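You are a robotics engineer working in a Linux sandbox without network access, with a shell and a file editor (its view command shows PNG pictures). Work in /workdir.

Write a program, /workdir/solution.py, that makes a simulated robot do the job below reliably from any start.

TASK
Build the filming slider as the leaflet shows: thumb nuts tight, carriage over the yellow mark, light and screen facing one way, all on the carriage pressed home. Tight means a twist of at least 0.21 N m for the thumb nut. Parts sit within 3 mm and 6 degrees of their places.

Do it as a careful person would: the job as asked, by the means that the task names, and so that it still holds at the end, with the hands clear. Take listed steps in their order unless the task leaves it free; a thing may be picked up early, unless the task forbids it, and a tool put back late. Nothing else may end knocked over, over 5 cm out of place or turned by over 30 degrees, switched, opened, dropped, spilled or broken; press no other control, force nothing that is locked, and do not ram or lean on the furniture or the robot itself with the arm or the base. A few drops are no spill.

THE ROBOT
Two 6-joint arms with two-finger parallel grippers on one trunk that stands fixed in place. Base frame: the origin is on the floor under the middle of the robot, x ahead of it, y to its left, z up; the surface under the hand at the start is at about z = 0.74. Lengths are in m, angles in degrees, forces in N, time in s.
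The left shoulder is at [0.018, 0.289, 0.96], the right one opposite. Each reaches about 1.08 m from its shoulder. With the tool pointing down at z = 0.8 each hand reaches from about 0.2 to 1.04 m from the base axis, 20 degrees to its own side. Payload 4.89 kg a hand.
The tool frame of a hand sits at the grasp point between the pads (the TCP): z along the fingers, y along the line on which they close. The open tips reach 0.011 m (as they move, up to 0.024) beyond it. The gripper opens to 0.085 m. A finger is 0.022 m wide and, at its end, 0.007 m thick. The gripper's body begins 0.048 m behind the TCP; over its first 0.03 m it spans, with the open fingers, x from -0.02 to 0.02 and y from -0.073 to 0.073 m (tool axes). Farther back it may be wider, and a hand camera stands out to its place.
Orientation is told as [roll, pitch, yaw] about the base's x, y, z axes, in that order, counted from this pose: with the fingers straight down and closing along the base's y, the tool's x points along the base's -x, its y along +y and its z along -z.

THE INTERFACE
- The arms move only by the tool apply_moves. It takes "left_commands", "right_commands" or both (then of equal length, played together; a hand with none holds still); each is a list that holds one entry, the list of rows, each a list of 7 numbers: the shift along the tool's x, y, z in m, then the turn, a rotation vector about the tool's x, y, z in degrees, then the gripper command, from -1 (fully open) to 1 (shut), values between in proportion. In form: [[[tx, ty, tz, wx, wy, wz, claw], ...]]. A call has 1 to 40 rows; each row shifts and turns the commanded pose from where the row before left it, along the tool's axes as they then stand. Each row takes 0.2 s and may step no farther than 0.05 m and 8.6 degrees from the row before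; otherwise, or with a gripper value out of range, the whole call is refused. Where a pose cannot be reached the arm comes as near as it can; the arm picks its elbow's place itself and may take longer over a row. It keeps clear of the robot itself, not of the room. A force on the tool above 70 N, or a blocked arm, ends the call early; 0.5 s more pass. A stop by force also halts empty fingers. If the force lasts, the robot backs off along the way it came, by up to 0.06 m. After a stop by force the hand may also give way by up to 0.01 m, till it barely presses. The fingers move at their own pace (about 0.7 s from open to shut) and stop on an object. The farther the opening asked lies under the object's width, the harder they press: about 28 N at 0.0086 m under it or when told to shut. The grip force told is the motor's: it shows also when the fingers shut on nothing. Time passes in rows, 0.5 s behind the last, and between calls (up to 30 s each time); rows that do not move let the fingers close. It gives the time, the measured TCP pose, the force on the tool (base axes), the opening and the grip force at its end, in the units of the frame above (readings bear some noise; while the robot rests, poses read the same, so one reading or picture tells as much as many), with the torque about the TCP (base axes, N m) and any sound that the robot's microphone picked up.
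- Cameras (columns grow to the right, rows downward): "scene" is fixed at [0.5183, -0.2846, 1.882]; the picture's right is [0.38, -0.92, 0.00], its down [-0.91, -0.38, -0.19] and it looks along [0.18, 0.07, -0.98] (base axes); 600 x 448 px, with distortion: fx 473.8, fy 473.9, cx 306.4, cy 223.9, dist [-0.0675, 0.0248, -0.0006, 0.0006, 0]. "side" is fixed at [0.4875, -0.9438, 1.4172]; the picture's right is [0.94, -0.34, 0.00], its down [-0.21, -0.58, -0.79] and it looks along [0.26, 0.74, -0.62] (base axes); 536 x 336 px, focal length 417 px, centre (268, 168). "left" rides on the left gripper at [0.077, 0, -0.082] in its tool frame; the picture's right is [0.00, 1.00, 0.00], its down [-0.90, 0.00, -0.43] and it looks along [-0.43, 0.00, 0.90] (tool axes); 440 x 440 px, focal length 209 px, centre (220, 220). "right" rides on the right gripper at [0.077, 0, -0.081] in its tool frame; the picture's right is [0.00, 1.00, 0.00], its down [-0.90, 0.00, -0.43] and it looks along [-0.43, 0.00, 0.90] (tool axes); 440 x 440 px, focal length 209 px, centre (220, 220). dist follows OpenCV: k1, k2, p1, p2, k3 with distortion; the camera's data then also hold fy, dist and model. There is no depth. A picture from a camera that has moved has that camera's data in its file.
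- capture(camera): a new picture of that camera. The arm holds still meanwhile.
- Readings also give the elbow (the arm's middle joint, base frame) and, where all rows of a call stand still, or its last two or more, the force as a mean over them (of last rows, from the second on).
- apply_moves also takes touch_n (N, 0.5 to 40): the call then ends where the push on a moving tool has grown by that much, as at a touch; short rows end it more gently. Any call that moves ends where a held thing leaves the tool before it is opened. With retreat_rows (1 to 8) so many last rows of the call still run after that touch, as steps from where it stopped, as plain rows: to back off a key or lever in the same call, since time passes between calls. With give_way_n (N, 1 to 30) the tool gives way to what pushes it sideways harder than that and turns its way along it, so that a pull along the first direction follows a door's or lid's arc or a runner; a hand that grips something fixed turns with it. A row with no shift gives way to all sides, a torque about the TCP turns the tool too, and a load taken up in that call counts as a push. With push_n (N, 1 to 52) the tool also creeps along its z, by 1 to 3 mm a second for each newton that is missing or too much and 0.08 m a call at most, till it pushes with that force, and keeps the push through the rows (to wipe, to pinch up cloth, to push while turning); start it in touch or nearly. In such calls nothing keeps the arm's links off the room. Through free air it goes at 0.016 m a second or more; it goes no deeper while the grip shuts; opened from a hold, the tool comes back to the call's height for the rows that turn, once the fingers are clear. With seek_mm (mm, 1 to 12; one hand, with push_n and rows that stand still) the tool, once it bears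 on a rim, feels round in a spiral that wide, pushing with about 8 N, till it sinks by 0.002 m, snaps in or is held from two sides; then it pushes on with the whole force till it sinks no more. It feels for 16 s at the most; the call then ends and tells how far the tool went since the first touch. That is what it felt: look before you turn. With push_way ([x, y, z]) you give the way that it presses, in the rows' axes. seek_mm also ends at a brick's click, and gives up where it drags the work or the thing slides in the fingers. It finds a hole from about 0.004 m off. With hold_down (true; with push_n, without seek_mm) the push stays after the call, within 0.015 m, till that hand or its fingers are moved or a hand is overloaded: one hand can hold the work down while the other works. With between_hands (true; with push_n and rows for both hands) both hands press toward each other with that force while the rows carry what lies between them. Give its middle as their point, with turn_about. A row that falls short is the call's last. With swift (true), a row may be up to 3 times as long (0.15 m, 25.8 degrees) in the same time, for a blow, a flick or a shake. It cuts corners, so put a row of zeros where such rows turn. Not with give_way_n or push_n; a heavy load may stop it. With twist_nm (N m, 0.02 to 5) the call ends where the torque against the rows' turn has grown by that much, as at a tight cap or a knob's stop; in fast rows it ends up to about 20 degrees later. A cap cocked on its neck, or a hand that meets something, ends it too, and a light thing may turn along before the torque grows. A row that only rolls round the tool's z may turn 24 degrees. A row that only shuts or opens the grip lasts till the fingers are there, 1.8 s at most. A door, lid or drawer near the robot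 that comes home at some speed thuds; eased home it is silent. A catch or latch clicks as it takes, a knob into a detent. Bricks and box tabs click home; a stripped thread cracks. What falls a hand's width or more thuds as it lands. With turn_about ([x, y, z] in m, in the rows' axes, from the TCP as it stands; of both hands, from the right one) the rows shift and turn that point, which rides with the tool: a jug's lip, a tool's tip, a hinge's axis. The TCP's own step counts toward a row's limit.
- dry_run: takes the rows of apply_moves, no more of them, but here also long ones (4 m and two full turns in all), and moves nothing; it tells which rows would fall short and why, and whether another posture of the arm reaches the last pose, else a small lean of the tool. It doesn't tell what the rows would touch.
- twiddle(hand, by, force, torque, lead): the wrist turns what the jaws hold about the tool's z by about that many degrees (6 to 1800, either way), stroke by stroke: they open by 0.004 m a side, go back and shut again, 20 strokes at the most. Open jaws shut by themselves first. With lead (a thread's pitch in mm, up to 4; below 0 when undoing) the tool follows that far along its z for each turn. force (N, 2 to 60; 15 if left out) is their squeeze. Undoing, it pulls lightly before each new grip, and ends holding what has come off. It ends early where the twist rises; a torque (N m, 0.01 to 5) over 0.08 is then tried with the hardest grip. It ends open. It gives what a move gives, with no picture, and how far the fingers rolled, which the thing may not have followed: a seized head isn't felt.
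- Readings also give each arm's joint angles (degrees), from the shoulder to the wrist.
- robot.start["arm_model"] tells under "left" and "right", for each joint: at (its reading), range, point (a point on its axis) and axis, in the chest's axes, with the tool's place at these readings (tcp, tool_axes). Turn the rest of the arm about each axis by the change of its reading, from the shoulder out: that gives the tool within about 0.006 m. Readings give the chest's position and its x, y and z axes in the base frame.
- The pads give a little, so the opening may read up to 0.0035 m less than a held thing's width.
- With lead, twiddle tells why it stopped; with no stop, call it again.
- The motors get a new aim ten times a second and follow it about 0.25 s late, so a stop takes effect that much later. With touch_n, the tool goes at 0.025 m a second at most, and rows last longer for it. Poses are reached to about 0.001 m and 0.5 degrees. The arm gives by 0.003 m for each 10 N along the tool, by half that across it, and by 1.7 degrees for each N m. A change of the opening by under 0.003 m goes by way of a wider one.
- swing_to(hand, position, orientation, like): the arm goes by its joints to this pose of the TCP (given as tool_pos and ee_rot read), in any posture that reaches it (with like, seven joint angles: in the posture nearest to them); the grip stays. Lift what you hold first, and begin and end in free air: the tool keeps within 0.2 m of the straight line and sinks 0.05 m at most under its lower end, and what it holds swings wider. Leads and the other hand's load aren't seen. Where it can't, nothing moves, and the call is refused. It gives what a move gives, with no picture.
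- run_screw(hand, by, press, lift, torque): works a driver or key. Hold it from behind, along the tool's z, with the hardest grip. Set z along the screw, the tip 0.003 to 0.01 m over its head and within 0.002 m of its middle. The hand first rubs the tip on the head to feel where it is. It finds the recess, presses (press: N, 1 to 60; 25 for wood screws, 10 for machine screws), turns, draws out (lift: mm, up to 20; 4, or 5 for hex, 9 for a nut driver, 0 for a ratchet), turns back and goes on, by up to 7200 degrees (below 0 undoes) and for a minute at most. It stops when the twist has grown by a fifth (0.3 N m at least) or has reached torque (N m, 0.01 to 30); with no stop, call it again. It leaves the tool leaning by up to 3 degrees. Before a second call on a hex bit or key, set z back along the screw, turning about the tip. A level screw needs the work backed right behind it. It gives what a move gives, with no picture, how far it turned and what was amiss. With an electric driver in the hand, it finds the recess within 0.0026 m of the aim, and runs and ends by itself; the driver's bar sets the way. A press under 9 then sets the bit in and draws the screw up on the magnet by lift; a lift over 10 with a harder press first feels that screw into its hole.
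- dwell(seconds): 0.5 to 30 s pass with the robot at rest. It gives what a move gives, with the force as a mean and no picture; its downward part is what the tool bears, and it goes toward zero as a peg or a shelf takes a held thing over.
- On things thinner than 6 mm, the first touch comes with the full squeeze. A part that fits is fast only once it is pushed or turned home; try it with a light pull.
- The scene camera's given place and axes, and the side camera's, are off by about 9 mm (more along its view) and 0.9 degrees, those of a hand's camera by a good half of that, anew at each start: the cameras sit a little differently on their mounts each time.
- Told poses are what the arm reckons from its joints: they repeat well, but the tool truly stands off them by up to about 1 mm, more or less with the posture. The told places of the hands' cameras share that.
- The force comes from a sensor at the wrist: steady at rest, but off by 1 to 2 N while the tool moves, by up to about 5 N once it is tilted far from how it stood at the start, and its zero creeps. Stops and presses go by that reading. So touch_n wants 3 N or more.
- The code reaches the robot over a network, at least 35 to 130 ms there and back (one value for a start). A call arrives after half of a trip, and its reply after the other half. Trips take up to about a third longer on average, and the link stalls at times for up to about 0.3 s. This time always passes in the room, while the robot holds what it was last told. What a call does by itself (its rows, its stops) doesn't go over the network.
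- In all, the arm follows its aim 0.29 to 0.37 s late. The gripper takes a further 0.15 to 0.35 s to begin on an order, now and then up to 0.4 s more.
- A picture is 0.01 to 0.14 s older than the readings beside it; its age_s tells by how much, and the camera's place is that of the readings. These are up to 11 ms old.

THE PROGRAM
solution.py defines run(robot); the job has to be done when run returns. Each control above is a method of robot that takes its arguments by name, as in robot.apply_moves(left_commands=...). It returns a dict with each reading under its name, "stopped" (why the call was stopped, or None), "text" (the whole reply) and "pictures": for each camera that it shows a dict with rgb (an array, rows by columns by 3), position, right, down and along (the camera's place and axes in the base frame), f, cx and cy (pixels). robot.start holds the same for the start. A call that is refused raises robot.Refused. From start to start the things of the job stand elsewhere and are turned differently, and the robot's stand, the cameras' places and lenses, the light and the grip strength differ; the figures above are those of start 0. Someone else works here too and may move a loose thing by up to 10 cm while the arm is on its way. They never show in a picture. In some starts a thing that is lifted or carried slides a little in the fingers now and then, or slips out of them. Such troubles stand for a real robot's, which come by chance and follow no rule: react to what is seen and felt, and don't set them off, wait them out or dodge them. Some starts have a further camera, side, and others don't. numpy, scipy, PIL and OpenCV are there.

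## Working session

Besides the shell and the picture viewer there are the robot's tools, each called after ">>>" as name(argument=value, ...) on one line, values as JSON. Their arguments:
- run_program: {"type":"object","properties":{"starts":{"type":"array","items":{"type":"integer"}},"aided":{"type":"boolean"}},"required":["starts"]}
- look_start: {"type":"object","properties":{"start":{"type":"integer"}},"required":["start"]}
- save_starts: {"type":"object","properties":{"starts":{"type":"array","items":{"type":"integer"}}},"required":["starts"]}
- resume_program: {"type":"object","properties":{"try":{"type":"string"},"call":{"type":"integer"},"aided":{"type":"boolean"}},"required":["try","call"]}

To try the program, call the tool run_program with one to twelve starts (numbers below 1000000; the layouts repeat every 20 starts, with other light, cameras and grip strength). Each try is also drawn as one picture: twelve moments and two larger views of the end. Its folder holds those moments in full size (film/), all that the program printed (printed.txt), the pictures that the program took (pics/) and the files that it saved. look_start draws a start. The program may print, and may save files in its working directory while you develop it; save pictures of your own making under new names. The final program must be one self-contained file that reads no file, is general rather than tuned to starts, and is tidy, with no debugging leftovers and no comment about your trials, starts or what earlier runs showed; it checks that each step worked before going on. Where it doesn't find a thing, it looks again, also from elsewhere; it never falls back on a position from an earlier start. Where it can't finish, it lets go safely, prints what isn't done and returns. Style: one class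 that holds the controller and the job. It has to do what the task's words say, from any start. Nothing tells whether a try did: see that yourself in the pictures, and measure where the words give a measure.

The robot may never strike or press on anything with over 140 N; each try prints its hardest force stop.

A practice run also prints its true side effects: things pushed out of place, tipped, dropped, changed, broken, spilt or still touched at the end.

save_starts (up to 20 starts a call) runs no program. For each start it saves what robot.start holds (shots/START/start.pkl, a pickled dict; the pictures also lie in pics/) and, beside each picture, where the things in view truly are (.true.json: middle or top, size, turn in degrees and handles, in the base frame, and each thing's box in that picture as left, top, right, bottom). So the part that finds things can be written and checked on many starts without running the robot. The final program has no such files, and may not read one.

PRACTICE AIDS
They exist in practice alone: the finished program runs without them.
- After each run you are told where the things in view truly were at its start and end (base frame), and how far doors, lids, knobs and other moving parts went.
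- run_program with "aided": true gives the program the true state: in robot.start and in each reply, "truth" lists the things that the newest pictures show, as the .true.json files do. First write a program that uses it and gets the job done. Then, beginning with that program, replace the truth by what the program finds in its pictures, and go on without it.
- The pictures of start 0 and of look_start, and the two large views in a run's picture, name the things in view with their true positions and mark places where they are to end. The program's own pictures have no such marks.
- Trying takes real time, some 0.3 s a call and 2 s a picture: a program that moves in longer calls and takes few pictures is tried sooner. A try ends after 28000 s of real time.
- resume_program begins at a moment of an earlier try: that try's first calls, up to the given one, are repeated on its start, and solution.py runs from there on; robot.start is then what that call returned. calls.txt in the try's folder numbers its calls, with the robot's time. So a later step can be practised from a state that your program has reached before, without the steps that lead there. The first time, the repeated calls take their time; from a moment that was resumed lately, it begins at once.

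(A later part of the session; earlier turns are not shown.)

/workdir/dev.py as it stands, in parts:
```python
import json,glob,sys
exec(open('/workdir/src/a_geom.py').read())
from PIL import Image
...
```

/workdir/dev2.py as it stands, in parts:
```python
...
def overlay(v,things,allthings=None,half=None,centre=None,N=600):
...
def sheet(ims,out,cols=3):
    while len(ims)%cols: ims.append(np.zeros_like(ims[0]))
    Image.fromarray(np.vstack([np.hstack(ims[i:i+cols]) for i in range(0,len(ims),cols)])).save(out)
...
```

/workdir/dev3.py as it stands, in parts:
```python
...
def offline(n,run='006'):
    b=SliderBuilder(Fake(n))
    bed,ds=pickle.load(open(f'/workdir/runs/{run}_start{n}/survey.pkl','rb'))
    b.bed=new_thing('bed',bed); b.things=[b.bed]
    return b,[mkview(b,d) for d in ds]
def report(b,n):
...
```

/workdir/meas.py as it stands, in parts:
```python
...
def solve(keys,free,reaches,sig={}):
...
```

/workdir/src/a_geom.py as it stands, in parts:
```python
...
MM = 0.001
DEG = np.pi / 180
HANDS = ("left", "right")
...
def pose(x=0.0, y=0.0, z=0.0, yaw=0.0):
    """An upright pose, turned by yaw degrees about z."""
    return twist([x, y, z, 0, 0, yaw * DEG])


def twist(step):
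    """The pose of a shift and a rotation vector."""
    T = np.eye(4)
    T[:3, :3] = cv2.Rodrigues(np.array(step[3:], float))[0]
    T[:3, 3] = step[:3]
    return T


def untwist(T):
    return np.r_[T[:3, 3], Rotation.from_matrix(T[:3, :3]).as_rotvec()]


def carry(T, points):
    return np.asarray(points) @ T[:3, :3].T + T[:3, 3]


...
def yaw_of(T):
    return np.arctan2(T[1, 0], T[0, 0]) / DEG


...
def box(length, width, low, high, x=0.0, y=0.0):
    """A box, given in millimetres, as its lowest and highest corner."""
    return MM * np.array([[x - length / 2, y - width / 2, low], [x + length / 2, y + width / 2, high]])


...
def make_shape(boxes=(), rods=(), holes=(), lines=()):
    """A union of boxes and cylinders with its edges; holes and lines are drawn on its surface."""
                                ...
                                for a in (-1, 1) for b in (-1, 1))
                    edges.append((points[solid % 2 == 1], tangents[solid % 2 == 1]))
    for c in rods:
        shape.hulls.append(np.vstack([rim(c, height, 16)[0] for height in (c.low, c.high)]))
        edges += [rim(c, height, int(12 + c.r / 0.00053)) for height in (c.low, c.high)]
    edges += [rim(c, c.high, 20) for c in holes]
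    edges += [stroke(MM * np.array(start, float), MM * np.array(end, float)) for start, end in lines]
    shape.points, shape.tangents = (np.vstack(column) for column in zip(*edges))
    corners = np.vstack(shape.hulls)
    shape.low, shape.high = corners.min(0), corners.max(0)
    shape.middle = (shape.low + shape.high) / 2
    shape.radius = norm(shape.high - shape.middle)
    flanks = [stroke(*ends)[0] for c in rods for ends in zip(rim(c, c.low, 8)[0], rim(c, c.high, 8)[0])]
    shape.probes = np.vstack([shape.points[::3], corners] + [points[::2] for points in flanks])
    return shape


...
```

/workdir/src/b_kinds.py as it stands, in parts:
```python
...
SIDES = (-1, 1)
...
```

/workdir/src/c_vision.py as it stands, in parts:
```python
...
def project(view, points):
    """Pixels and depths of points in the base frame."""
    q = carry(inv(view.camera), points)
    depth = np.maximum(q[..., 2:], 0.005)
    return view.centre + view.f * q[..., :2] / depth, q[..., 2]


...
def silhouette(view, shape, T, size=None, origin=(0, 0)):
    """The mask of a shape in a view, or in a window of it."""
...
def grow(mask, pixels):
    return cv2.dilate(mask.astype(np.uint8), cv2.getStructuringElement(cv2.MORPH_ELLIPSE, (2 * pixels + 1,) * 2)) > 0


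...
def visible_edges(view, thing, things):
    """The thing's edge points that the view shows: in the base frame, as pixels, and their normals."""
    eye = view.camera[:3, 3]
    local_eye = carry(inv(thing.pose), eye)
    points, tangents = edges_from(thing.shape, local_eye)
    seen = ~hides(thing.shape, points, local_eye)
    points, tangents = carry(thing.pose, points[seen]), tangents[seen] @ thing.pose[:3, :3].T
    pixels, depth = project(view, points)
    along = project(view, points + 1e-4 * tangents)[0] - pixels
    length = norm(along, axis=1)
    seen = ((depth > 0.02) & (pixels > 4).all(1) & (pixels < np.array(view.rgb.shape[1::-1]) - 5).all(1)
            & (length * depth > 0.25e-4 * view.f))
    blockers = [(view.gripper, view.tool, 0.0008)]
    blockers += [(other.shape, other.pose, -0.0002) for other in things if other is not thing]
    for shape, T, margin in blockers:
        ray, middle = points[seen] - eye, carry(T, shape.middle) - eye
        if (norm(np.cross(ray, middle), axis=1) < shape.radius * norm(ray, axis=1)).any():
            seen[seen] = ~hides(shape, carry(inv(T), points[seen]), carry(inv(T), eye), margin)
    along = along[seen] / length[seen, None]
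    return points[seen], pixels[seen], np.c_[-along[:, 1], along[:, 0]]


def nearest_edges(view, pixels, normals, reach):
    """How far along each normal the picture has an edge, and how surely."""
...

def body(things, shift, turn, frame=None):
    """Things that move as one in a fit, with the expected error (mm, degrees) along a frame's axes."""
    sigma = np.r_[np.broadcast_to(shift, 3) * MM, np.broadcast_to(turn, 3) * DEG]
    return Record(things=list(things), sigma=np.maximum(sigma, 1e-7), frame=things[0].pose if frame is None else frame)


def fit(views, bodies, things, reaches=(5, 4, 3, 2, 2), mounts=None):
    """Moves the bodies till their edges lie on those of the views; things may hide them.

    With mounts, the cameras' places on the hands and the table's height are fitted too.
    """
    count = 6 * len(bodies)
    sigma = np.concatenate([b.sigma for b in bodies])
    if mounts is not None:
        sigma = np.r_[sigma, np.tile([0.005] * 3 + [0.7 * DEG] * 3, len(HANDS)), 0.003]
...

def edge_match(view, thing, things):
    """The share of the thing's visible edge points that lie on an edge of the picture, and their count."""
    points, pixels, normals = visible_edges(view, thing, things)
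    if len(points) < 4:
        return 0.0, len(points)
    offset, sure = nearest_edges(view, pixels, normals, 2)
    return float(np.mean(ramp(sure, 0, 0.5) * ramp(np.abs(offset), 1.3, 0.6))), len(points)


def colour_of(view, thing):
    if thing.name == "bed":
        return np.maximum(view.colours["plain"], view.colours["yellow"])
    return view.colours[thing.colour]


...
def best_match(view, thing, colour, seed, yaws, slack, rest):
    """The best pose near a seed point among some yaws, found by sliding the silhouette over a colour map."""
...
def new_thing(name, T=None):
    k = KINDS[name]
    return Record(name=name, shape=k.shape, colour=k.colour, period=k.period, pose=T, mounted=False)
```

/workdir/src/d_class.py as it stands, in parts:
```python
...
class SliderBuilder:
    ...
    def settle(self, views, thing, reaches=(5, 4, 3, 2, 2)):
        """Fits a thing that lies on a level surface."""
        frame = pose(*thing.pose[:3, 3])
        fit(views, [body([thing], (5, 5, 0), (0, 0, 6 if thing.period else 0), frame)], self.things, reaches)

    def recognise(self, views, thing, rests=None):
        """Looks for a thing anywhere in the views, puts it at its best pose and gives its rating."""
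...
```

```bash
cd /workdir && cat > t3.py <<'EOF'
exec(open('dev3.py').read())
from scipy.optimize import least_squares
np.set_printoptions(suppress=True,precision=2,linewidth=150)
def rough(b,views):
    sights=[]
    for view in views:
        bed=new_thing('bed')
        signed=((colour_of(view,bed)-0.5)*view.open).astype(np.float32)
        score,bed.pose=best_match(view,bed,signed,carry(b.bed.pose,bed.shape.middle),yaw_of(b.bed.pose)+np.arange(-3,4),18,pose(z=b.table))
        if bed.pose is None: continue
        for k in range(2): fit([view],[body([bed],(5,5,8),(1,1,2))],[bed],(5,4,3,2))
        m=edge_match(view,bed,[bed])[0]
        print('%.2f/%.2f'%(score,m),end=' ')
        if m>0.6:
            points,pixels,_=visible_edges(view,bed,[bed])
            sights.append((view,carry(inv(bed.pose),points[::10]),pixels[::10]))
    print()
    sigma=np.r_[[0.005]*3,[0.7*DEG]*3,[0.005]*3,[0.7*DEG]*3,0.01,0.01,0.001,2*DEG]
    def apply(x):
        x=x*sigma
        for k,h in enumerate(HANDS): b.mounts[h]=twist(x[6*k:6*k+6])
        for v in views: v.camera=v.told@b.mounts[v.hand]
        b.bed.pose=first@twist(np.r_[x[12:15],0,0,x[15]])
    def err(x):
        apply(x)
        return np.concatenate([x]+[(project(v,carry(b.bed.pose,p))[0]-px).ravel()/2 for v,p,px in sights])
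    first=b.bed.pose
    r=least_squares(err,np.zeros(16),loss='soft_l1'); apply(r.x)
for n in map(int,sys.argv[1:]):
    b,views=offline(n)
    t0=time.time()
    rough(b,views)
    print(n,'rough',[round(edge_match(v,b.bed,b.things)[0],2) for v in views],time.time()-t0)
    for h in HANDS: u=untwist(b.mounts[h]); print(h,u[:3]*1000,u[3:]/DEG)
    fit(views,[body([b.bed],(8,8,0),(0,0,2))],b.things,(3,3,2,2),b.mounts)
    print(n,'all',[round(edge_match(v,b.bed,b.things)[0],2) for v in views],time.time()-t0)
    for h in HANDS: u=untwist(b.mounts[h]); print(h,u[:3]*1000,u[3:]/DEG)
    print(b.bed.pose[:3,3]*1000); report(b,n)
EOF
python3 t3.py 0 2 3 11 16 18
```

```text
0.77/0.83 0.80/0.89 0.24/0.46 0.50/0.93 0.94/0.88 0.83/0.89 0.60/0.82 0.26/0.93 0.52/0.82 0.91/0.90 0.82/0.87 0.71/0.69 
0 rough [0.84, 0.88, 0.67, 0.9, 0.88, 0.8, 0.81, 0.57, 0.72, 0.88, 0.88, 0.86, 0.77, 0.62] 0.9178609848022461
left [ 0.56 -2.06 -3.36] [ 0.33  0.14 -0.21]
right [-1.43 -7.95 -1.25] [-0.21 -0.1   0.08]
0 all [0.86, 0.89, 0.71, 0.92, 0.88, 0.79, 0.81, 0.56, 0.87, 0.92, 0.88, 0.87, 0.83, 0.67] 1.2301876544952393
left [ 0.51 -2.71 -2.74] [ 0.23  0.14 -0.22]
right [-1.25 -7.5  -0.13] [-0.15 -0.14  0.05]
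[ 796.55 -122.6   739.42]
bed [0.6 0.4 1.3] y-0.2 r0.00
0.59/0.95 0.90/0.94 0.24/0.79 0.50/0.89 0.90/0.84 0.76/0.87 0.69/0.69 0.24/0.50 0.50/0.92 0.93/0.89 0.78/0.84 0.66/0.80 
2 rough [0.94, 0.93, 0.75, 0.89, 0.78, 0.72, 0.6, 0.73, 0.82, 0.91, 0.88, 0.88, 0.81, 0.64] 0.9352052211761475
left [-2.58 -2.27  0.33] [0.27 0.42 0.14]
right [-0.05 -2.99  2.41] [-0.06  0.48  0.24]
2 all [0.92, 0.94, 0.82, 0.95, 0.85, 0.75, 0.73, 0.77, 0.8, 0.9, 0.9, 0.89, 0.9, 0.82] 1.2392408847808838
left [-3.02 -1.3   2.21] [0.49 0.53 0.13]
right [-0.7  -3.04  4.38] [-0.04  0.59  0.2 ]
[ 586.36 -146.79  741.26]
bed [ 0.4 -0.8  3.2] y-0.4 r0.00
0.92/0.89 0.63/0.89 0.24/0.67 0.51/0.88 0.91/0.66 0.72/0.49 0.58/0.66 0.26/0.37 0.49/0.72 0.84/0.87 0.74/0.87 0.72/0.70 
3 rough [0.83, 0.89, 0.71, 0.81, 0.68, 0.58, 0.6, 0.54, 0.52, 0.89, 0.84, 0.79, 0.61, 0.36] 0.8691816329956055
left [  2.84   4.37 -10.28] [ 0.35 -0.33  0.01]
right [ 3.61 -1.26  1.18] [-0.29 -0.3  -0.28]
3 all [0.9, 0.89, 0.7, 0.84, 0.8, 0.76, 0.79, 0.7, 0.78, 0.91, 0.88, 0.88, 0.72, 0.46] 1.1712539196014404
left [  0.46   3.32 -12.47] [0.12 0.24 0.08]
right [ 2.61 -1.99  4.36] [-0.25 -0.16 -0.17]
[594.14 -17.12 740.64]
bed [-0.9 -1.1  2.5] y-0.1 r0.00
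0.80/0.91 0.79/0.87 0.24/0.90 0.52/0.96 0.94/0.93 0.84/0.79 0.63/0.92 0.25/0.75 0.54/0.79 0.94/0.85 0.84/0.91 0.65/0.87 
11 rough [0.91, 0.87, 0.88, 0.93, 0.93, 0.77, 0.87, 0.52, 0.75, 0.92, 0.86, 0.8, 0.85, 0.71] 0.9047250747680664
left [-1.02 -0.78 -6.72] [0.26 0.05 0.04]
right [-4.72 -2.14 -7.87] [-0.38  0.54 -0.18]
11 all [0.91, 0.86, 0.89, 0.95, 0.93, 0.92, 0.92, 0.68, 0.8, 0.91, 0.87, 0.85, 0.84, 0.89] 1.212143898010254
left [-1.36 -3.23 -5.3 ] [ 0.07  0.04 -0.02]
right [-5.06 -2.93 -7.44] [-0.35  0.54 -0.15]
[812.74 -39.4  740.46]
bed [-0.3 -0.4  2.4] y0.0 r0.00
0.78/0.68 0.74/0.91 0.24/0.62 0.54/0.95 0.86/0.60 0.79/0.67 0.57/0.53 0.24/0.90 0.54/0.91 0.89/0.80 0.76/0.75 0.65/0.88 
16 rough [0.85, 0.91, 0.7, 0.84, 0.89, 0.51, 0.58, 0.26, 0.89, 0.91, 0.89, 0.87, 0.87, 0.87] 0.8777692317962646
left [  1.7    7.78 -13.02] [1.29 0.12 0.23]
right [ 3.09  5.48 -1.7 ] [-0.14  0.28  0.06]
16 all [0.82, 0.91, 0.78, 0.92, 0.91, 0.51, 0.54, 0.3, 0.9, 0.91, 0.88, 0.89, 0.88, 0.87] 1.1555097103118896
left [  1.91   6.09 -12.25] [1.2  0.06 0.2 ]
right [ 3.22  5.62 -1.38] [-0.07  0.23  0.03]
[585.47 -48.21 739.78]
bed [0.5 0.8 1.7] y-0.1 r0.00
0.62/0.74 0.88/0.88 0.25/0.76 0.55/0.89 0.90/0.76 0.83/0.78 0.66/0.55 0.22/0.48 0.48/0.92 0.88/0.84 0.72/0.87 0.63/0.68 
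18 rough [0.73, 0.9, 0.62, 0.83, 0.72, 0.75, 0.59, 0.6, 0.57, 0.78, 0.86, 0.8, 0.63, 0.54] 0.8576028347015381
left [-2.6   0.26 -0.69] [-0.2  -0.61  0.13]
right [ 1.85 -1.66  5.42] [-0.55 -0.17 -0.1 ]
18 all [0.74, 0.91, 0.69, 0.86, 0.71, 0.74, 0.65, 0.8, 0.79, 0.89, 0.88, 0.85, 0.74, 0.63] 1.1527624130249023
left [-3.79  0.69 -1.22] [-0.13 -0.42  0.11]
right [ 1.24 -0.17  6.35] [-0.42 -0.01 -0.17]
[ 709.03 -168.37  742.19]
bed [ 1.  -0.4  4.1] y0.5 r0.00
```

```bash
cd /workdir && cat >> t3.py <<'EOF'
    for k in range(3):
        fit(views,[body([b.bed],(8,8,0),(0,0,2))],b.things,(5,4,3,3,2,2),b.mounts)
        print(n,'more',[round(edge_match(v,b.bed,b.things)[0],2) for v in views],time.time()-t0)
        for h in HANDS: u=untwist(b.mounts[h]); print(h,u[:3]*1000,u[3:]/DEG)
        print(b.bed.pose[:3,3]*1000)
    sheet([overlay(views[k],[b.bed],half=220,centre=np.array([220,220]),N=560) for k in (5,6,7,11,12,13)],'v/cal%d.png'%n)
EOF
python3 t3.py 0 16 18 | grep -v /
```

```text
0 rough [0.84, 0.88, 0.67, 0.9, 0.88, 0.8, 0.81, 0.57, 0.72, 0.88, 0.88, 0.86, 0.77, 0.62] 0.8573241233825684
left [ 0.56 -2.06 -3.36] [ 0.33  0.14 -0.21]
right [-1.43 -7.95 -1.25] [-0.21 -0.1   0.08]
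0 all [0.86, 0.89, 0.71, 0.92, 0.88, 0.79, 0.81, 0.56, 0.87, 0.92, 0.88, 0.87, 0.83, 0.67] 1.1510367393493652
left [ 0.51 -2.71 -2.74] [ 0.23  0.14 -0.22]
right [-1.25 -7.5  -0.13] [-0.15 -0.14  0.05]
[ 796.55 -122.6   739.42]
bed [0.6 0.4 1.3] y-0.2 r0.00
0 more [0.87, 0.89, 0.72, 0.93, 0.88, 0.77, 0.81, 0.56, 0.88, 0.93, 0.87, 0.89, 0.86, 0.74] 1.6006464958190918
left [ 0.48 -2.6  -3.06] [ 0.21  0.14 -0.24]
right [-1.32 -5.68 -0.42] [ 0.04 -0.12  0.03]
[ 796.57 -122.48  739.99]
0 more [0.87, 0.89, 0.72, 0.92, 0.87, 0.75, 0.79, 0.54, 0.87, 0.92, 0.87, 0.9, 0.87, 0.85] 2.0445146560668945
left [ 0.51 -2.51 -3.4 ] [ 0.18  0.14 -0.26]
right [-1.43 -5.06 -0.8 ] [ 0.07 -0.09  0.01]
[ 796.61 -122.36  740.57]
0 more [0.88, 0.89, 0.71, 0.91, 0.87, 0.76, 0.75, 0.56, 0.88, 0.93, 0.87, 0.9, 0.87, 0.89] 2.4651246070861816
left [ 0.46 -2.79 -3.7 ] [ 0.1   0.15 -0.26]
right [-1.48 -4.65 -1.14] [ 0.09 -0.08  0.  ]
[ 796.63 -122.33  741.09]
16 rough [0.85, 0.91, 0.7, 0.84, 0.89, 0.51, 0.58, 0.26, 0.89, 0.91, 0.89, 0.87, 0.87, 0.87] 0.8211312294006348
left [  1.7    7.78 -13.02] [1.29 0.12 0.23]
right [ 3.09  5.48 -1.7 ] [-0.14  0.28  0.06]
16 all [0.82, 0.91, 0.78, 0.92, 0.91, 0.51, 0.54, 0.3, 0.9, 0.91, 0.88, 0.89, 0.88, 0.87] 1.099961757659912
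left [  1.91   6.09 -12.25] [1.2  0.06 0.2 ]
right [ 3.22  5.62 -1.38] [-0.07  0.23  0.03]
[585.47 -48.21 739.78]
bed [0.5 0.8 1.7] y-0.1 r0.00
16 more [0.91, 0.91, 0.83, 0.95, 0.93, 0.64, 0.69, 0.58, 0.9, 0.92, 0.87, 0.88, 0.88, 0.86] 1.5005314350128174
left [  1.17   0.45 -14.49] [0.29 0.11 0.14]
right [ 3.02  6.63 -2.41] [ 0.01  0.25 -0.01]
[585.19 -48.26 740.97]
16 more [0.92, 0.9, 0.85, 0.96, 0.94, 0.68, 0.85, 0.84, 0.9, 0.92, 0.88, 0.86, 0.88, 0.86] 1.9092302322387695
left [  0.6   -1.8  -15.37] [-0.05  0.14  0.08]
right [ 2.68  7.48 -2.83] [ 0.11  0.29 -0.04]
[584.9  -48.53 741.68]
16 more [0.92, 0.91, 0.84, 0.96, 0.94, 0.75, 0.88, 0.85, 0.9, 0.92, 0.89, 0.8, 0.88, 0.87] 2.334312915802002
left [  0.8   -2.09 -15.06] [-0.03  0.08  0.01]
right [ 2.4   7.71 -2.65] [ 0.16  0.32 -0.05]
[584.78 -48.68 741.67]
18 rough [0.73, 0.9, 0.62, 0.83, 0.72, 0.75, 0.59, 0.6, 0.57, 0.78, 0.86, 0.8, 0.63, 0.54] 0.8133878707885742
left [-2.6   0.26 -0.69] [-0.2  -0.61  0.13]
right [ 1.85 -1.66  5.42] [-0.55 -0.17 -0.1 ]
18 all [0.74, 0.91, 0.69, 0.86, 0.71, 0.74, 0.65, 0.8, 0.79, 0.89, 0.88, 0.85, 0.74, 0.63] 1.0902597904205322
left [-3.79  0.69 -1.22] [-0.13 -0.42  0.11]
right [ 1.24 -0.17  6.35] [-0.42 -0.01 -0.17]
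[ 709.03 -168.37  742.19]
bed [ 1.  -0.4  4.1] y0.5 r0.00
18 more [0.74, 0.91, 0.69, 0.87, 0.7, 0.74, 0.65, 0.81, 0.81, 0.91, 0.89, 0.86, 0.85, 0.84] 1.5009160041809082
left [-3.95  1.4  -1.34] [-0.03 -0.39  0.12]
right [0.64 1.42 6.7 ] [-0.28  0.11 -0.23]
[ 709.01 -168.16  742.38]
18 more [0.74, 0.91, 0.69, 0.87, 0.71, 0.75, 0.64, 0.83, 0.81, 0.91, 0.9, 0.86, 0.88, 0.85] 1.9063897132873535
left [-4.03  1.41 -0.82] [ 0.02 -0.37  0.12]
right [0.56 1.77 7.22] [-0.18  0.11 -0.24]
[ 709.02 -168.17  741.71]
18 more [0.74, 0.91, 0.69, 0.87, 0.72, 0.76, 0.63, 0.84, 0.82, 0.91, 0.9, 0.86, 0.87, 0.86] 2.316035270690918
left [-4.1   1.68 -0.55] [ 0.09 -0.36  0.12]
right [0.51 1.82 7.54] [-0.15  0.11 -0.26]
[ 709.   -168.18  741.29]
```

View /workdir/v/cal16.png

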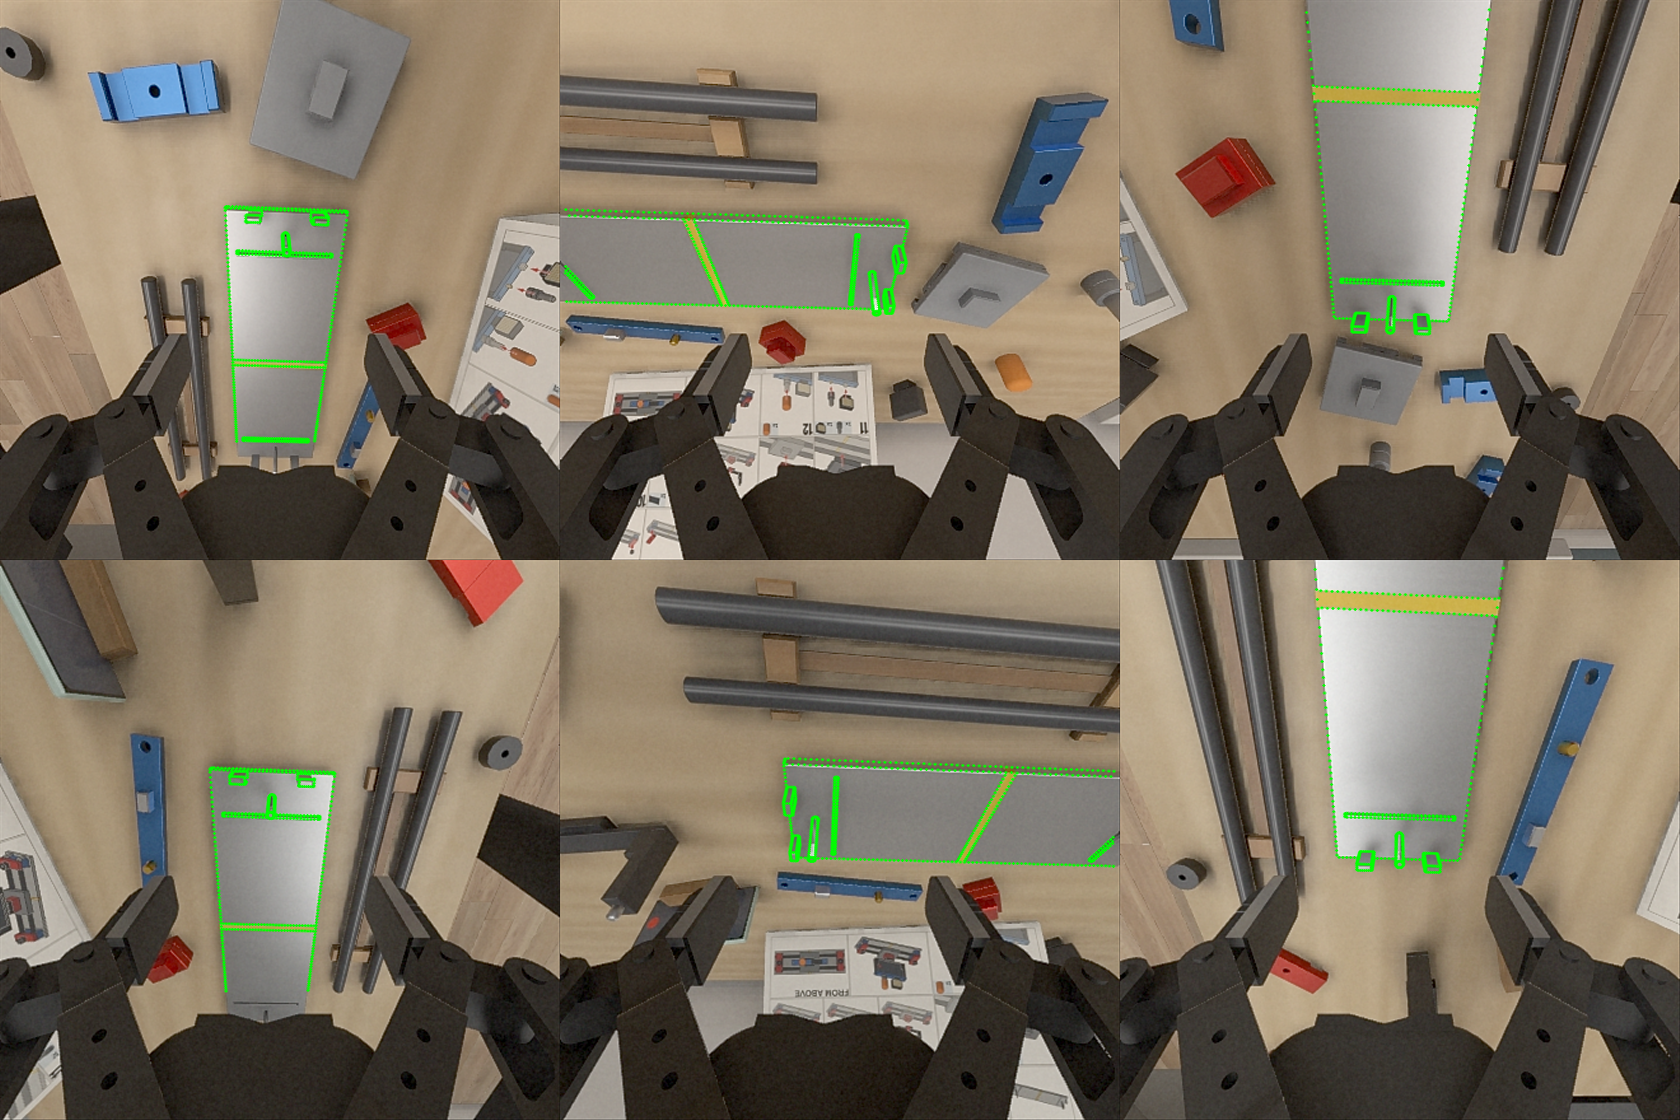

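```bash
cd /workdir && cat > t4.py <<'EOF'
exec(open('dev3.py').read())
np.set_printoptions(suppress=True,precision=2,linewidth=150)
ims=[]
for n in (2,11):
    b,views=offline(n)
    far=[v for k,v in enumerate(views) if k<2 or (k-2)%6<3]
    fit(far,[body([b.bed],(8,8,0),(0,0,2))],b.things,(8,6,5,4,3),b.mounts)
    for k in range(5): fit(views,[body([b.bed],(8,8,0),(0,0,2))],b.things,(5,4,3,3,2,2),b.mounts)
    for h in HANDS: u=untwist(b.mounts[h]); print(h,u[:3]*1000,u[3:]/DEG)
    print(b.bed.pose[:3,3]*1000)
    for v in (views[3],views[9]):
        f=Record(shape=make_shape([box(22,7.5,11-38,11,y=s*(42.65+3.75)) for s in SIDES]),pose=v.tool)
        v.gripper=make_shape([box(1,1,-100,-99)])
        ims.append(overlay(v,[f],half=45,centre=np.array([130,300]),N=450))
        ims.append(overlay(v,[f],half=45,centre=np.array([310,300]),N=450))
sheet(ims,'v/f.png',4)
EOF
python3 t4.py
```

```text
left [-1.9  -0.91  5.9 ] [0.67 0.29 0.16]
right [-0.76 -3.43  5.99] [0.03 0.57 0.21]
[ 586.43 -146.88  739.45]
left [-1.71 -4.78 -4.76] [-0.03  0.11 -0.09]
right [-5.18 -3.81 -6.58] [-0.4   0.56 -0.15]
[812.61 -39.33 739.43]
```

View /workdir/v/f.png

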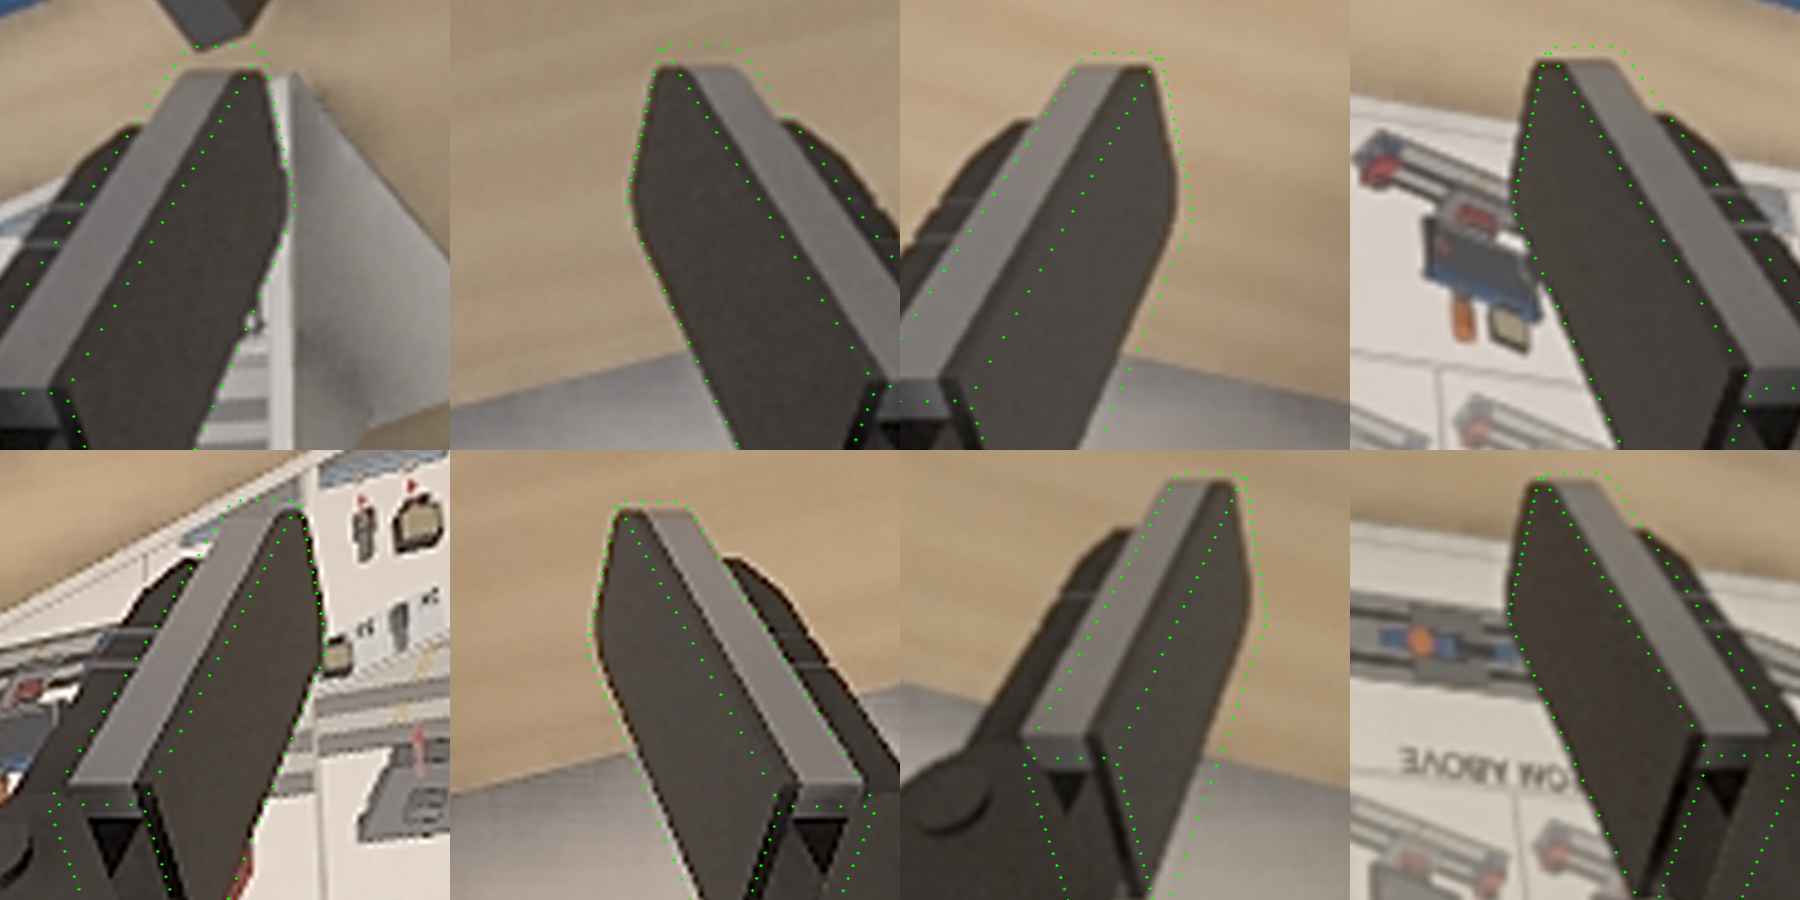

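```bash
cd /workdir && python3 - <<'EOF'
import re
s=open('src/c_vision.py').read()
a=s.index('def fit(views'); b=s.index('def edge_match')
new='''def edge_terms(view, thing, things, reach):
    """For each visible edge point: its place, pixels gained per metre moved, pixels to go, and its weight."""
    points, pixels, normals = visible_edges(view, thing, things)
    offset, sure = nearest_edges(view, pixels, normals, reach) if len(points) else np.zeros((2, 0))
    q = carry(inv(view.camera), points)
    pull = view.f / q[:, 2:] * np.c_[normals, -(normals * q[:, :2]).sum(1) / q[:, 2]]
    weight = sure / (1 + (offset / (0.3 * reach)) ** 2) ** 2 / 1.2 ** 2
    return points, pull @ view.camera[:3, :3].T, offset, weight


def leverage(frame, points, pull):
    """Pixels gained by each shift and turn along a frame's axes."""
    local = pull @ frame[:3, :3]
    return np.c_[local, np.cross(carry(inv(frame), points), local)]


def best_step(terms, sigma, total):
    """The weighted least-squares step for (jacobian, offset, weight) terms, held back by the expected errors."""
    jacobian, offset, weight = (np.concatenate(column) for column in zip(*terms))
    jacobian = jacobian * sigma
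    normal = jacobian.T @ (jacobian * weight[:, None]) + np.eye(len(sigma))
    return sigma * np.linalg.solve(normal, jacobian.T @ (weight * offset) - total / sigma)


def fit(views, things, others, shift, turn, frame=None, reaches=(5, 4, 3, 2, 2)):
    """Moves things as one till their edges lie on those of the views; the others may hide them.

    shift and turn are the expected errors, in millimetres and degrees, along the frame's axes.
    """
    frame = pose(*things[0].pose[:3, 3]) if frame is None else frame
    sigma = np.maximum(np.r_[np.broadcast_to(shift, 3) * MM, np.broadcast_to(turn, 3) * DEG], 1e-8)
    total = np.zeros(6)
    for reach in reaches:
        terms = [edge_terms(view, thing, others, reach) for view in views for thing in things]
        step = best_step([(leverage(frame, *term[:2]), *term[2:]) for term in terms], sigma, total)
        total += step
        motion = frame @ twist(step) @ inv(frame)
        frame = motion @ frame
        for thing in things:
            thing.pose = motion @ thing.pose


def rough_mount(views):
    """A camera's shift from its told place, judged by the fingertips, which stand still in its pictures."""
    view = views[0]
    picture = cv2.GaussianBlur(np.median([each.channels[..., 0] for each in views], 0), (0, 0), 1.2)
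    strength = np.sqrt(np.hypot(*np.gradient(picture)))
    shifts = MM * np.mgrid[-16:17, -16:17, -26:27:2].reshape(3, -1).T
    q = carry(inv(view.told) @ view.tool, FINGER_EDGES.points) - shifts[:, None]
    pixels = np.clip(np.round(view.centre + view.f * q[..., :2] / q[..., 2:]), 0, min(picture.shape) - 1).astype(int)
    return pose(*shifts[strength[pixels[..., 1], pixels[..., 0]].sum(1).argmax()])


def fit_mounts(views, bed, mounts, reaches):
    """Fits the cameras' places on the hands and the bed's pose to the edges of the bed and the open fingers."""
    sigma = np.r_[np.tile([0.005] * 3 + [0.7 * DEG] * 3, 2), 0.008, 0.008, 0.002, 1e-8, 1e-8, 2 * DEG]
    for reach in reaches:
        terms = []
        for view in views:
            for thing in (bed, Record(shape=FINGER_EDGES, pose=view.tool)):
                points, pull, offset, weight = edge_terms(view, thing, [], reach)
                jacobian = np.zeros((len(points), 3, 6))
                jacobian[:, HANDS.index(view.hand)] = -leverage(view.camera, points, pull)
                jacobian[:, 2] = leverage(bed.pose, points, pull) * (thing is bed)
                terms.append((jacobian.reshape(-1, 18), offset, weight))
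        steps = [twist(step) for step in best_step(terms, sigma, np.zeros(18)).reshape(3, 6)]
        bed.pose = bed.pose @ steps[2]
        for hand, step in zip(HANDS, steps):
            mounts[hand] = mounts[hand] @ step
        for view in views:
            view.camera = view.told @ mounts[view.hand]


'''
s=s[:a]+new+s[b:]
a=s.index('def body('); b=s.index('def edge_terms')
s=s[:a]+s[b:]
s=s.replace("    blockers = [(view.gripper, view.tool, 0.0008)]\n","    blockers = [] if thing.shape is FINGER_EDGES else [(view.gripper, view.tool, 0.0008)]\n")
open('src/c_vision.py','w').write(s)
s=open('src/b_kinds.py').read()
s=s.replace("SIGHT =",'''FINGER_LINES = (((11, 50.1, 9), (11, 50.1, -22)), ((11, 43.9, 9), (11, 43.9, -22)), ((11, 44, 10), (11, 49, 10)),
                ((9, 42.65, 10), (-9, 42.65, 10)), ((-11, 42.65, 8), (-11, 42.65, -20)))
FINGER_EDGES = make_shape(lines=[np.array(line) * (1, s, 1) for line in FINGER_LINES for s in SIDES])
SIGHT =''')
open('src/b_kinds.py','w').write(s)
s=open('src/a_geom.py').read()
s=s.replace("    corners = np.vstack(shape.hulls)\n","    corners = np.vstack(shape.hulls or [shape.points])\n")
open('src/a_geom.py','w').write(s)
s=open('src/d_class.py').read()
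s=s.replace('''        frame = pose(*thing.pose[:3, 3])
        fit(views, [body([thing], (5, 5, 0), (0, 0, 6 if thing.period else 0), frame)], self.things, reaches)
''','''        fit(views, [thing], self.things, (5, 5, 0), (0, 0, 6 if thing.period else 0), reaches=reaches)
''')
open('src/d_class.py','w').write(s)
EOF
cat > t4.py <<'EOF'
exec(open('dev3.py').read())
np.set_printoptions(suppress=True,precision=2,linewidth=150)
ims=[];res=[]
for n in (0,2,3,11,16,18):
    b,views=offline(n)
    t0=time.time()
    for h in HANDS:
        b.mounts[h]=rough_mount([v for v in views if v.hand==h]); print(b.mounts[h][:3,3]*1000)
    for v in views:
        v.camera=v.told@b.mounts[v.hand]; v.open=~grow(silhouette(v,v.gripper,v.tool),4)
    b.recognise(views[:2],b.bed)
    far=[v for k,v in enumerate(views) if k<2 or (k-2)%6<3]
    fit_mounts(far,b.bed,b.mounts,(6,5,4,3,3))
    for k in range(3):
        fit_mounts(views,b.bed,b.mounts,(5,4,3,3,2,2,2))
        print(n,*[np.r_[untwist(b.mounts[h])[:3]*1000,untwist(b.mounts[h])[3:]/DEG] for h in HANDS],b.bed.pose[:3,3]*1000)
    print([round(edge_match(v,b.bed,b.things)[0],2) for v in views],time.time()-t0)
    for h in HANDS:
        r=[]
        for line in FINGER_LINES:
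            o=[]
            for s in SIDES:
                keep=FINGER_EDGES
                FINGER_EDGES=make_shape(lines=[np.array(line)*(1,s,1)])
                for v in views:
                    if v.hand==h:
                        p,pull,off,w=edge_terms(v,Record(shape=FINGER_EDGES,pose=v.tool),[],3)
                        o+=list(off*s)
                FINGER_EDGES=keep
            r.append(np.median(o))
        res.append(r)
    for v in (views[3],views[9]):
        ims.append(overlay(v,[Record(shape=FINGER_EDGES,pose=v.tool)],half=45,centre=np.array([130,300]),N=400))
print(np.array(res),np.mean(res,0))
sheet(ims,'v/f.png',4)
EOF
python3 t4.py
```

```text
[ 0. -3. -4.]
[-2. -5. -2.]
0 [-0.84 -1.97 -4.97  0.19  0.29 -0.19] [-1.04 -5.18 -1.76  0.05 -0.17 -0.03] [ 796.19 -122.72  741.02]
0 [-0.81 -1.88 -4.95  0.24  0.27 -0.22] [-1.05 -5.17 -1.82  0.06 -0.17 -0.03] [ 796.02 -122.81  741.14]
0 [-0.81 -1.87 -4.96  0.25  0.27 -0.21] [-1.05 -5.18 -1.81  0.06 -0.17 -0.03] [ 795.99 -122.84  741.13]
[0.87, 0.89, 0.75, 0.92, 0.88, 0.82, 0.77, 0.81, 0.88, 0.93, 0.86, 0.84, 0.83, 0.69] 3.0604212284088135
[-2. -2.  6.]
[ 1. -3.  6.]
2 [-1.85 -0.62  5.15  0.67  0.29  0.17] [ 0.28 -2.51  5.03  0.11  0.42  0.17] [ 586.36 -146.97  740.23]
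2 [-1.84 -0.62  5.18  0.67  0.28  0.18] [ 0.25 -2.58  5.05  0.11  0.42  0.17] [ 586.33 -146.93  740.2 ]
2 [-1.83 -0.62  5.19  0.66  0.28  0.18] [ 0.24 -2.6   5.06  0.11  0.43  0.17] [ 586.33 -146.92  740.18]
[0.92, 0.94, 0.78, 0.91, 0.9, 0.89, 0.89, 0.85, 0.8, 0.9, 0.9, 0.89, 0.86, 0.74] 2.8474526405334473
[  1.   2. -12.]
[2. 0. 6.]
3 [ -0.26   2.9  -13.42   0.07   0.48  -0.  ] [ 2.    0.18  5.95  0.05 -0.09 -0.21] [594.56 -16.91 739.95]
3 [ -0.27   2.88 -13.41   0.07   0.48  -0.  ] [ 1.99  0.18  5.9   0.05 -0.09 -0.22] [594.54 -16.85 739.92]
3 [ -0.27   2.88 -13.41   0.07   0.48  -0.  ] [ 1.98  0.17  5.89  0.05 -0.09 -0.22] [594.54 -16.83 739.92]
[0.91, 0.89, 0.71, 0.87, 0.81, 0.8, 0.79, 0.86, 0.79, 0.9, 0.87, 0.84, 0.8, 0.85] 3.2512004375457764
[-2. -4. -6.]
[-3. -2. -8.]
11 [-2.01 -3.82 -5.84  0.    0.15 -0.02] [-3.86 -2.62 -7.67 -0.31  0.38 -0.23] [812.57 -39.52 740.47]
11 [-2.04 -3.89 -5.76  0.01  0.16 -0.02] [-4.1  -3.1  -7.4  -0.36  0.42 -0.21] [812.55 -39.5  740.31]
11 [-2.06 -3.94 -5.71  0.01  0.17 -0.02] [-4.22 -3.38 -7.19 -0.39  0.44 -0.2 ] [812.56 -39.47 740.16]
[0.91, 0.87, 0.89, 0.95, 0.93, 0.93, 0.91, 0.8, 0.82, 0.91, 0.86, 0.86, 0.87, 0.73] 3.462839365005493
[  1.  -3. -14.]
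[ 4.  6. -2.]
16 [  1.14  -2.58 -14.78  -0.08   0.03   0.03] [ 3.24  6.83 -3.    0.06  0.16 -0.03] [584.65 -48.91 741.25]
16 [  1.12  -2.56 -14.77  -0.07   0.03   0.02] [ 3.17  6.9  -2.94  0.07  0.18 -0.03] [584.65 -48.88 741.31]
16 [  1.12  -2.55 -14.76  -0.07   0.03   0.02] [ 3.16  6.91 -2.94  0.07  0.18 -0.03] [584.66 -48.87 741.32]
[0.91, 0.91, 0.84, 0.96, 0.93, 0.81, 0.91, 0.85, 0.91, 0.93, 0.89, 0.81, 0.87, 0.71] 3.282191276550293
[-4.  1.  0.]
[1. 0. 8.]
18 [-3.41  1.37  0.46  0.07 -0.44  0.14] [ 1.02  0.4   7.88 -0.31  0.05 -0.21] [ 709.04 -167.94  740.5 ]
18 [-3.41  1.39  0.46  0.08 -0.45  0.13] [ 0.94  0.45  7.92 -0.3   0.08 -0.22] [ 708.96 -167.94  740.6 ]
18 [-3.41  1.39  0.46  0.09 -0.45  0.13] [ 0.93  0.45  7.92 -0.3   0.08 -0.22] [ 708.96 -167.94  740.61]
[0.75, 0.91, 0.69, 0.87, 0.76, 0.78, 0.68, 0.79, 0.83, 0.9, 0.91, 0.86, 0.88, 0.79] 3.3989388942718506
[[ 1.59 -0.24  2.51  0.03  0.08]
 [ 1.61 -0.26  0.68  0.12  0.13]
 [ 1.82 -0.24  0.49 -0.01  0.09]
 [ 0.89 -0.35  1.5   0.28 -0.03]
 [ 1.24 -0.35  1.84  0.03 -0.18]
 [ 1.56 -0.28  0.    0.1   0.03]
 [ 1.09 -0.75  1.49  0.28 -0.09]
 [ 0.92 -0.24  1.03  0.38 -0.02]
 [ 1.49 -0.34  2.05 -0.02  0.04]
 [ 1.64 -0.14  1.99  0.29  0.19]
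 [ 1.57  0.04  0.2   0.   -0.09]
 [ 1.75  0.05  0.88  0.4   0.41]] [ 1.43 -0.26  1.22  0.16  0.05]
```

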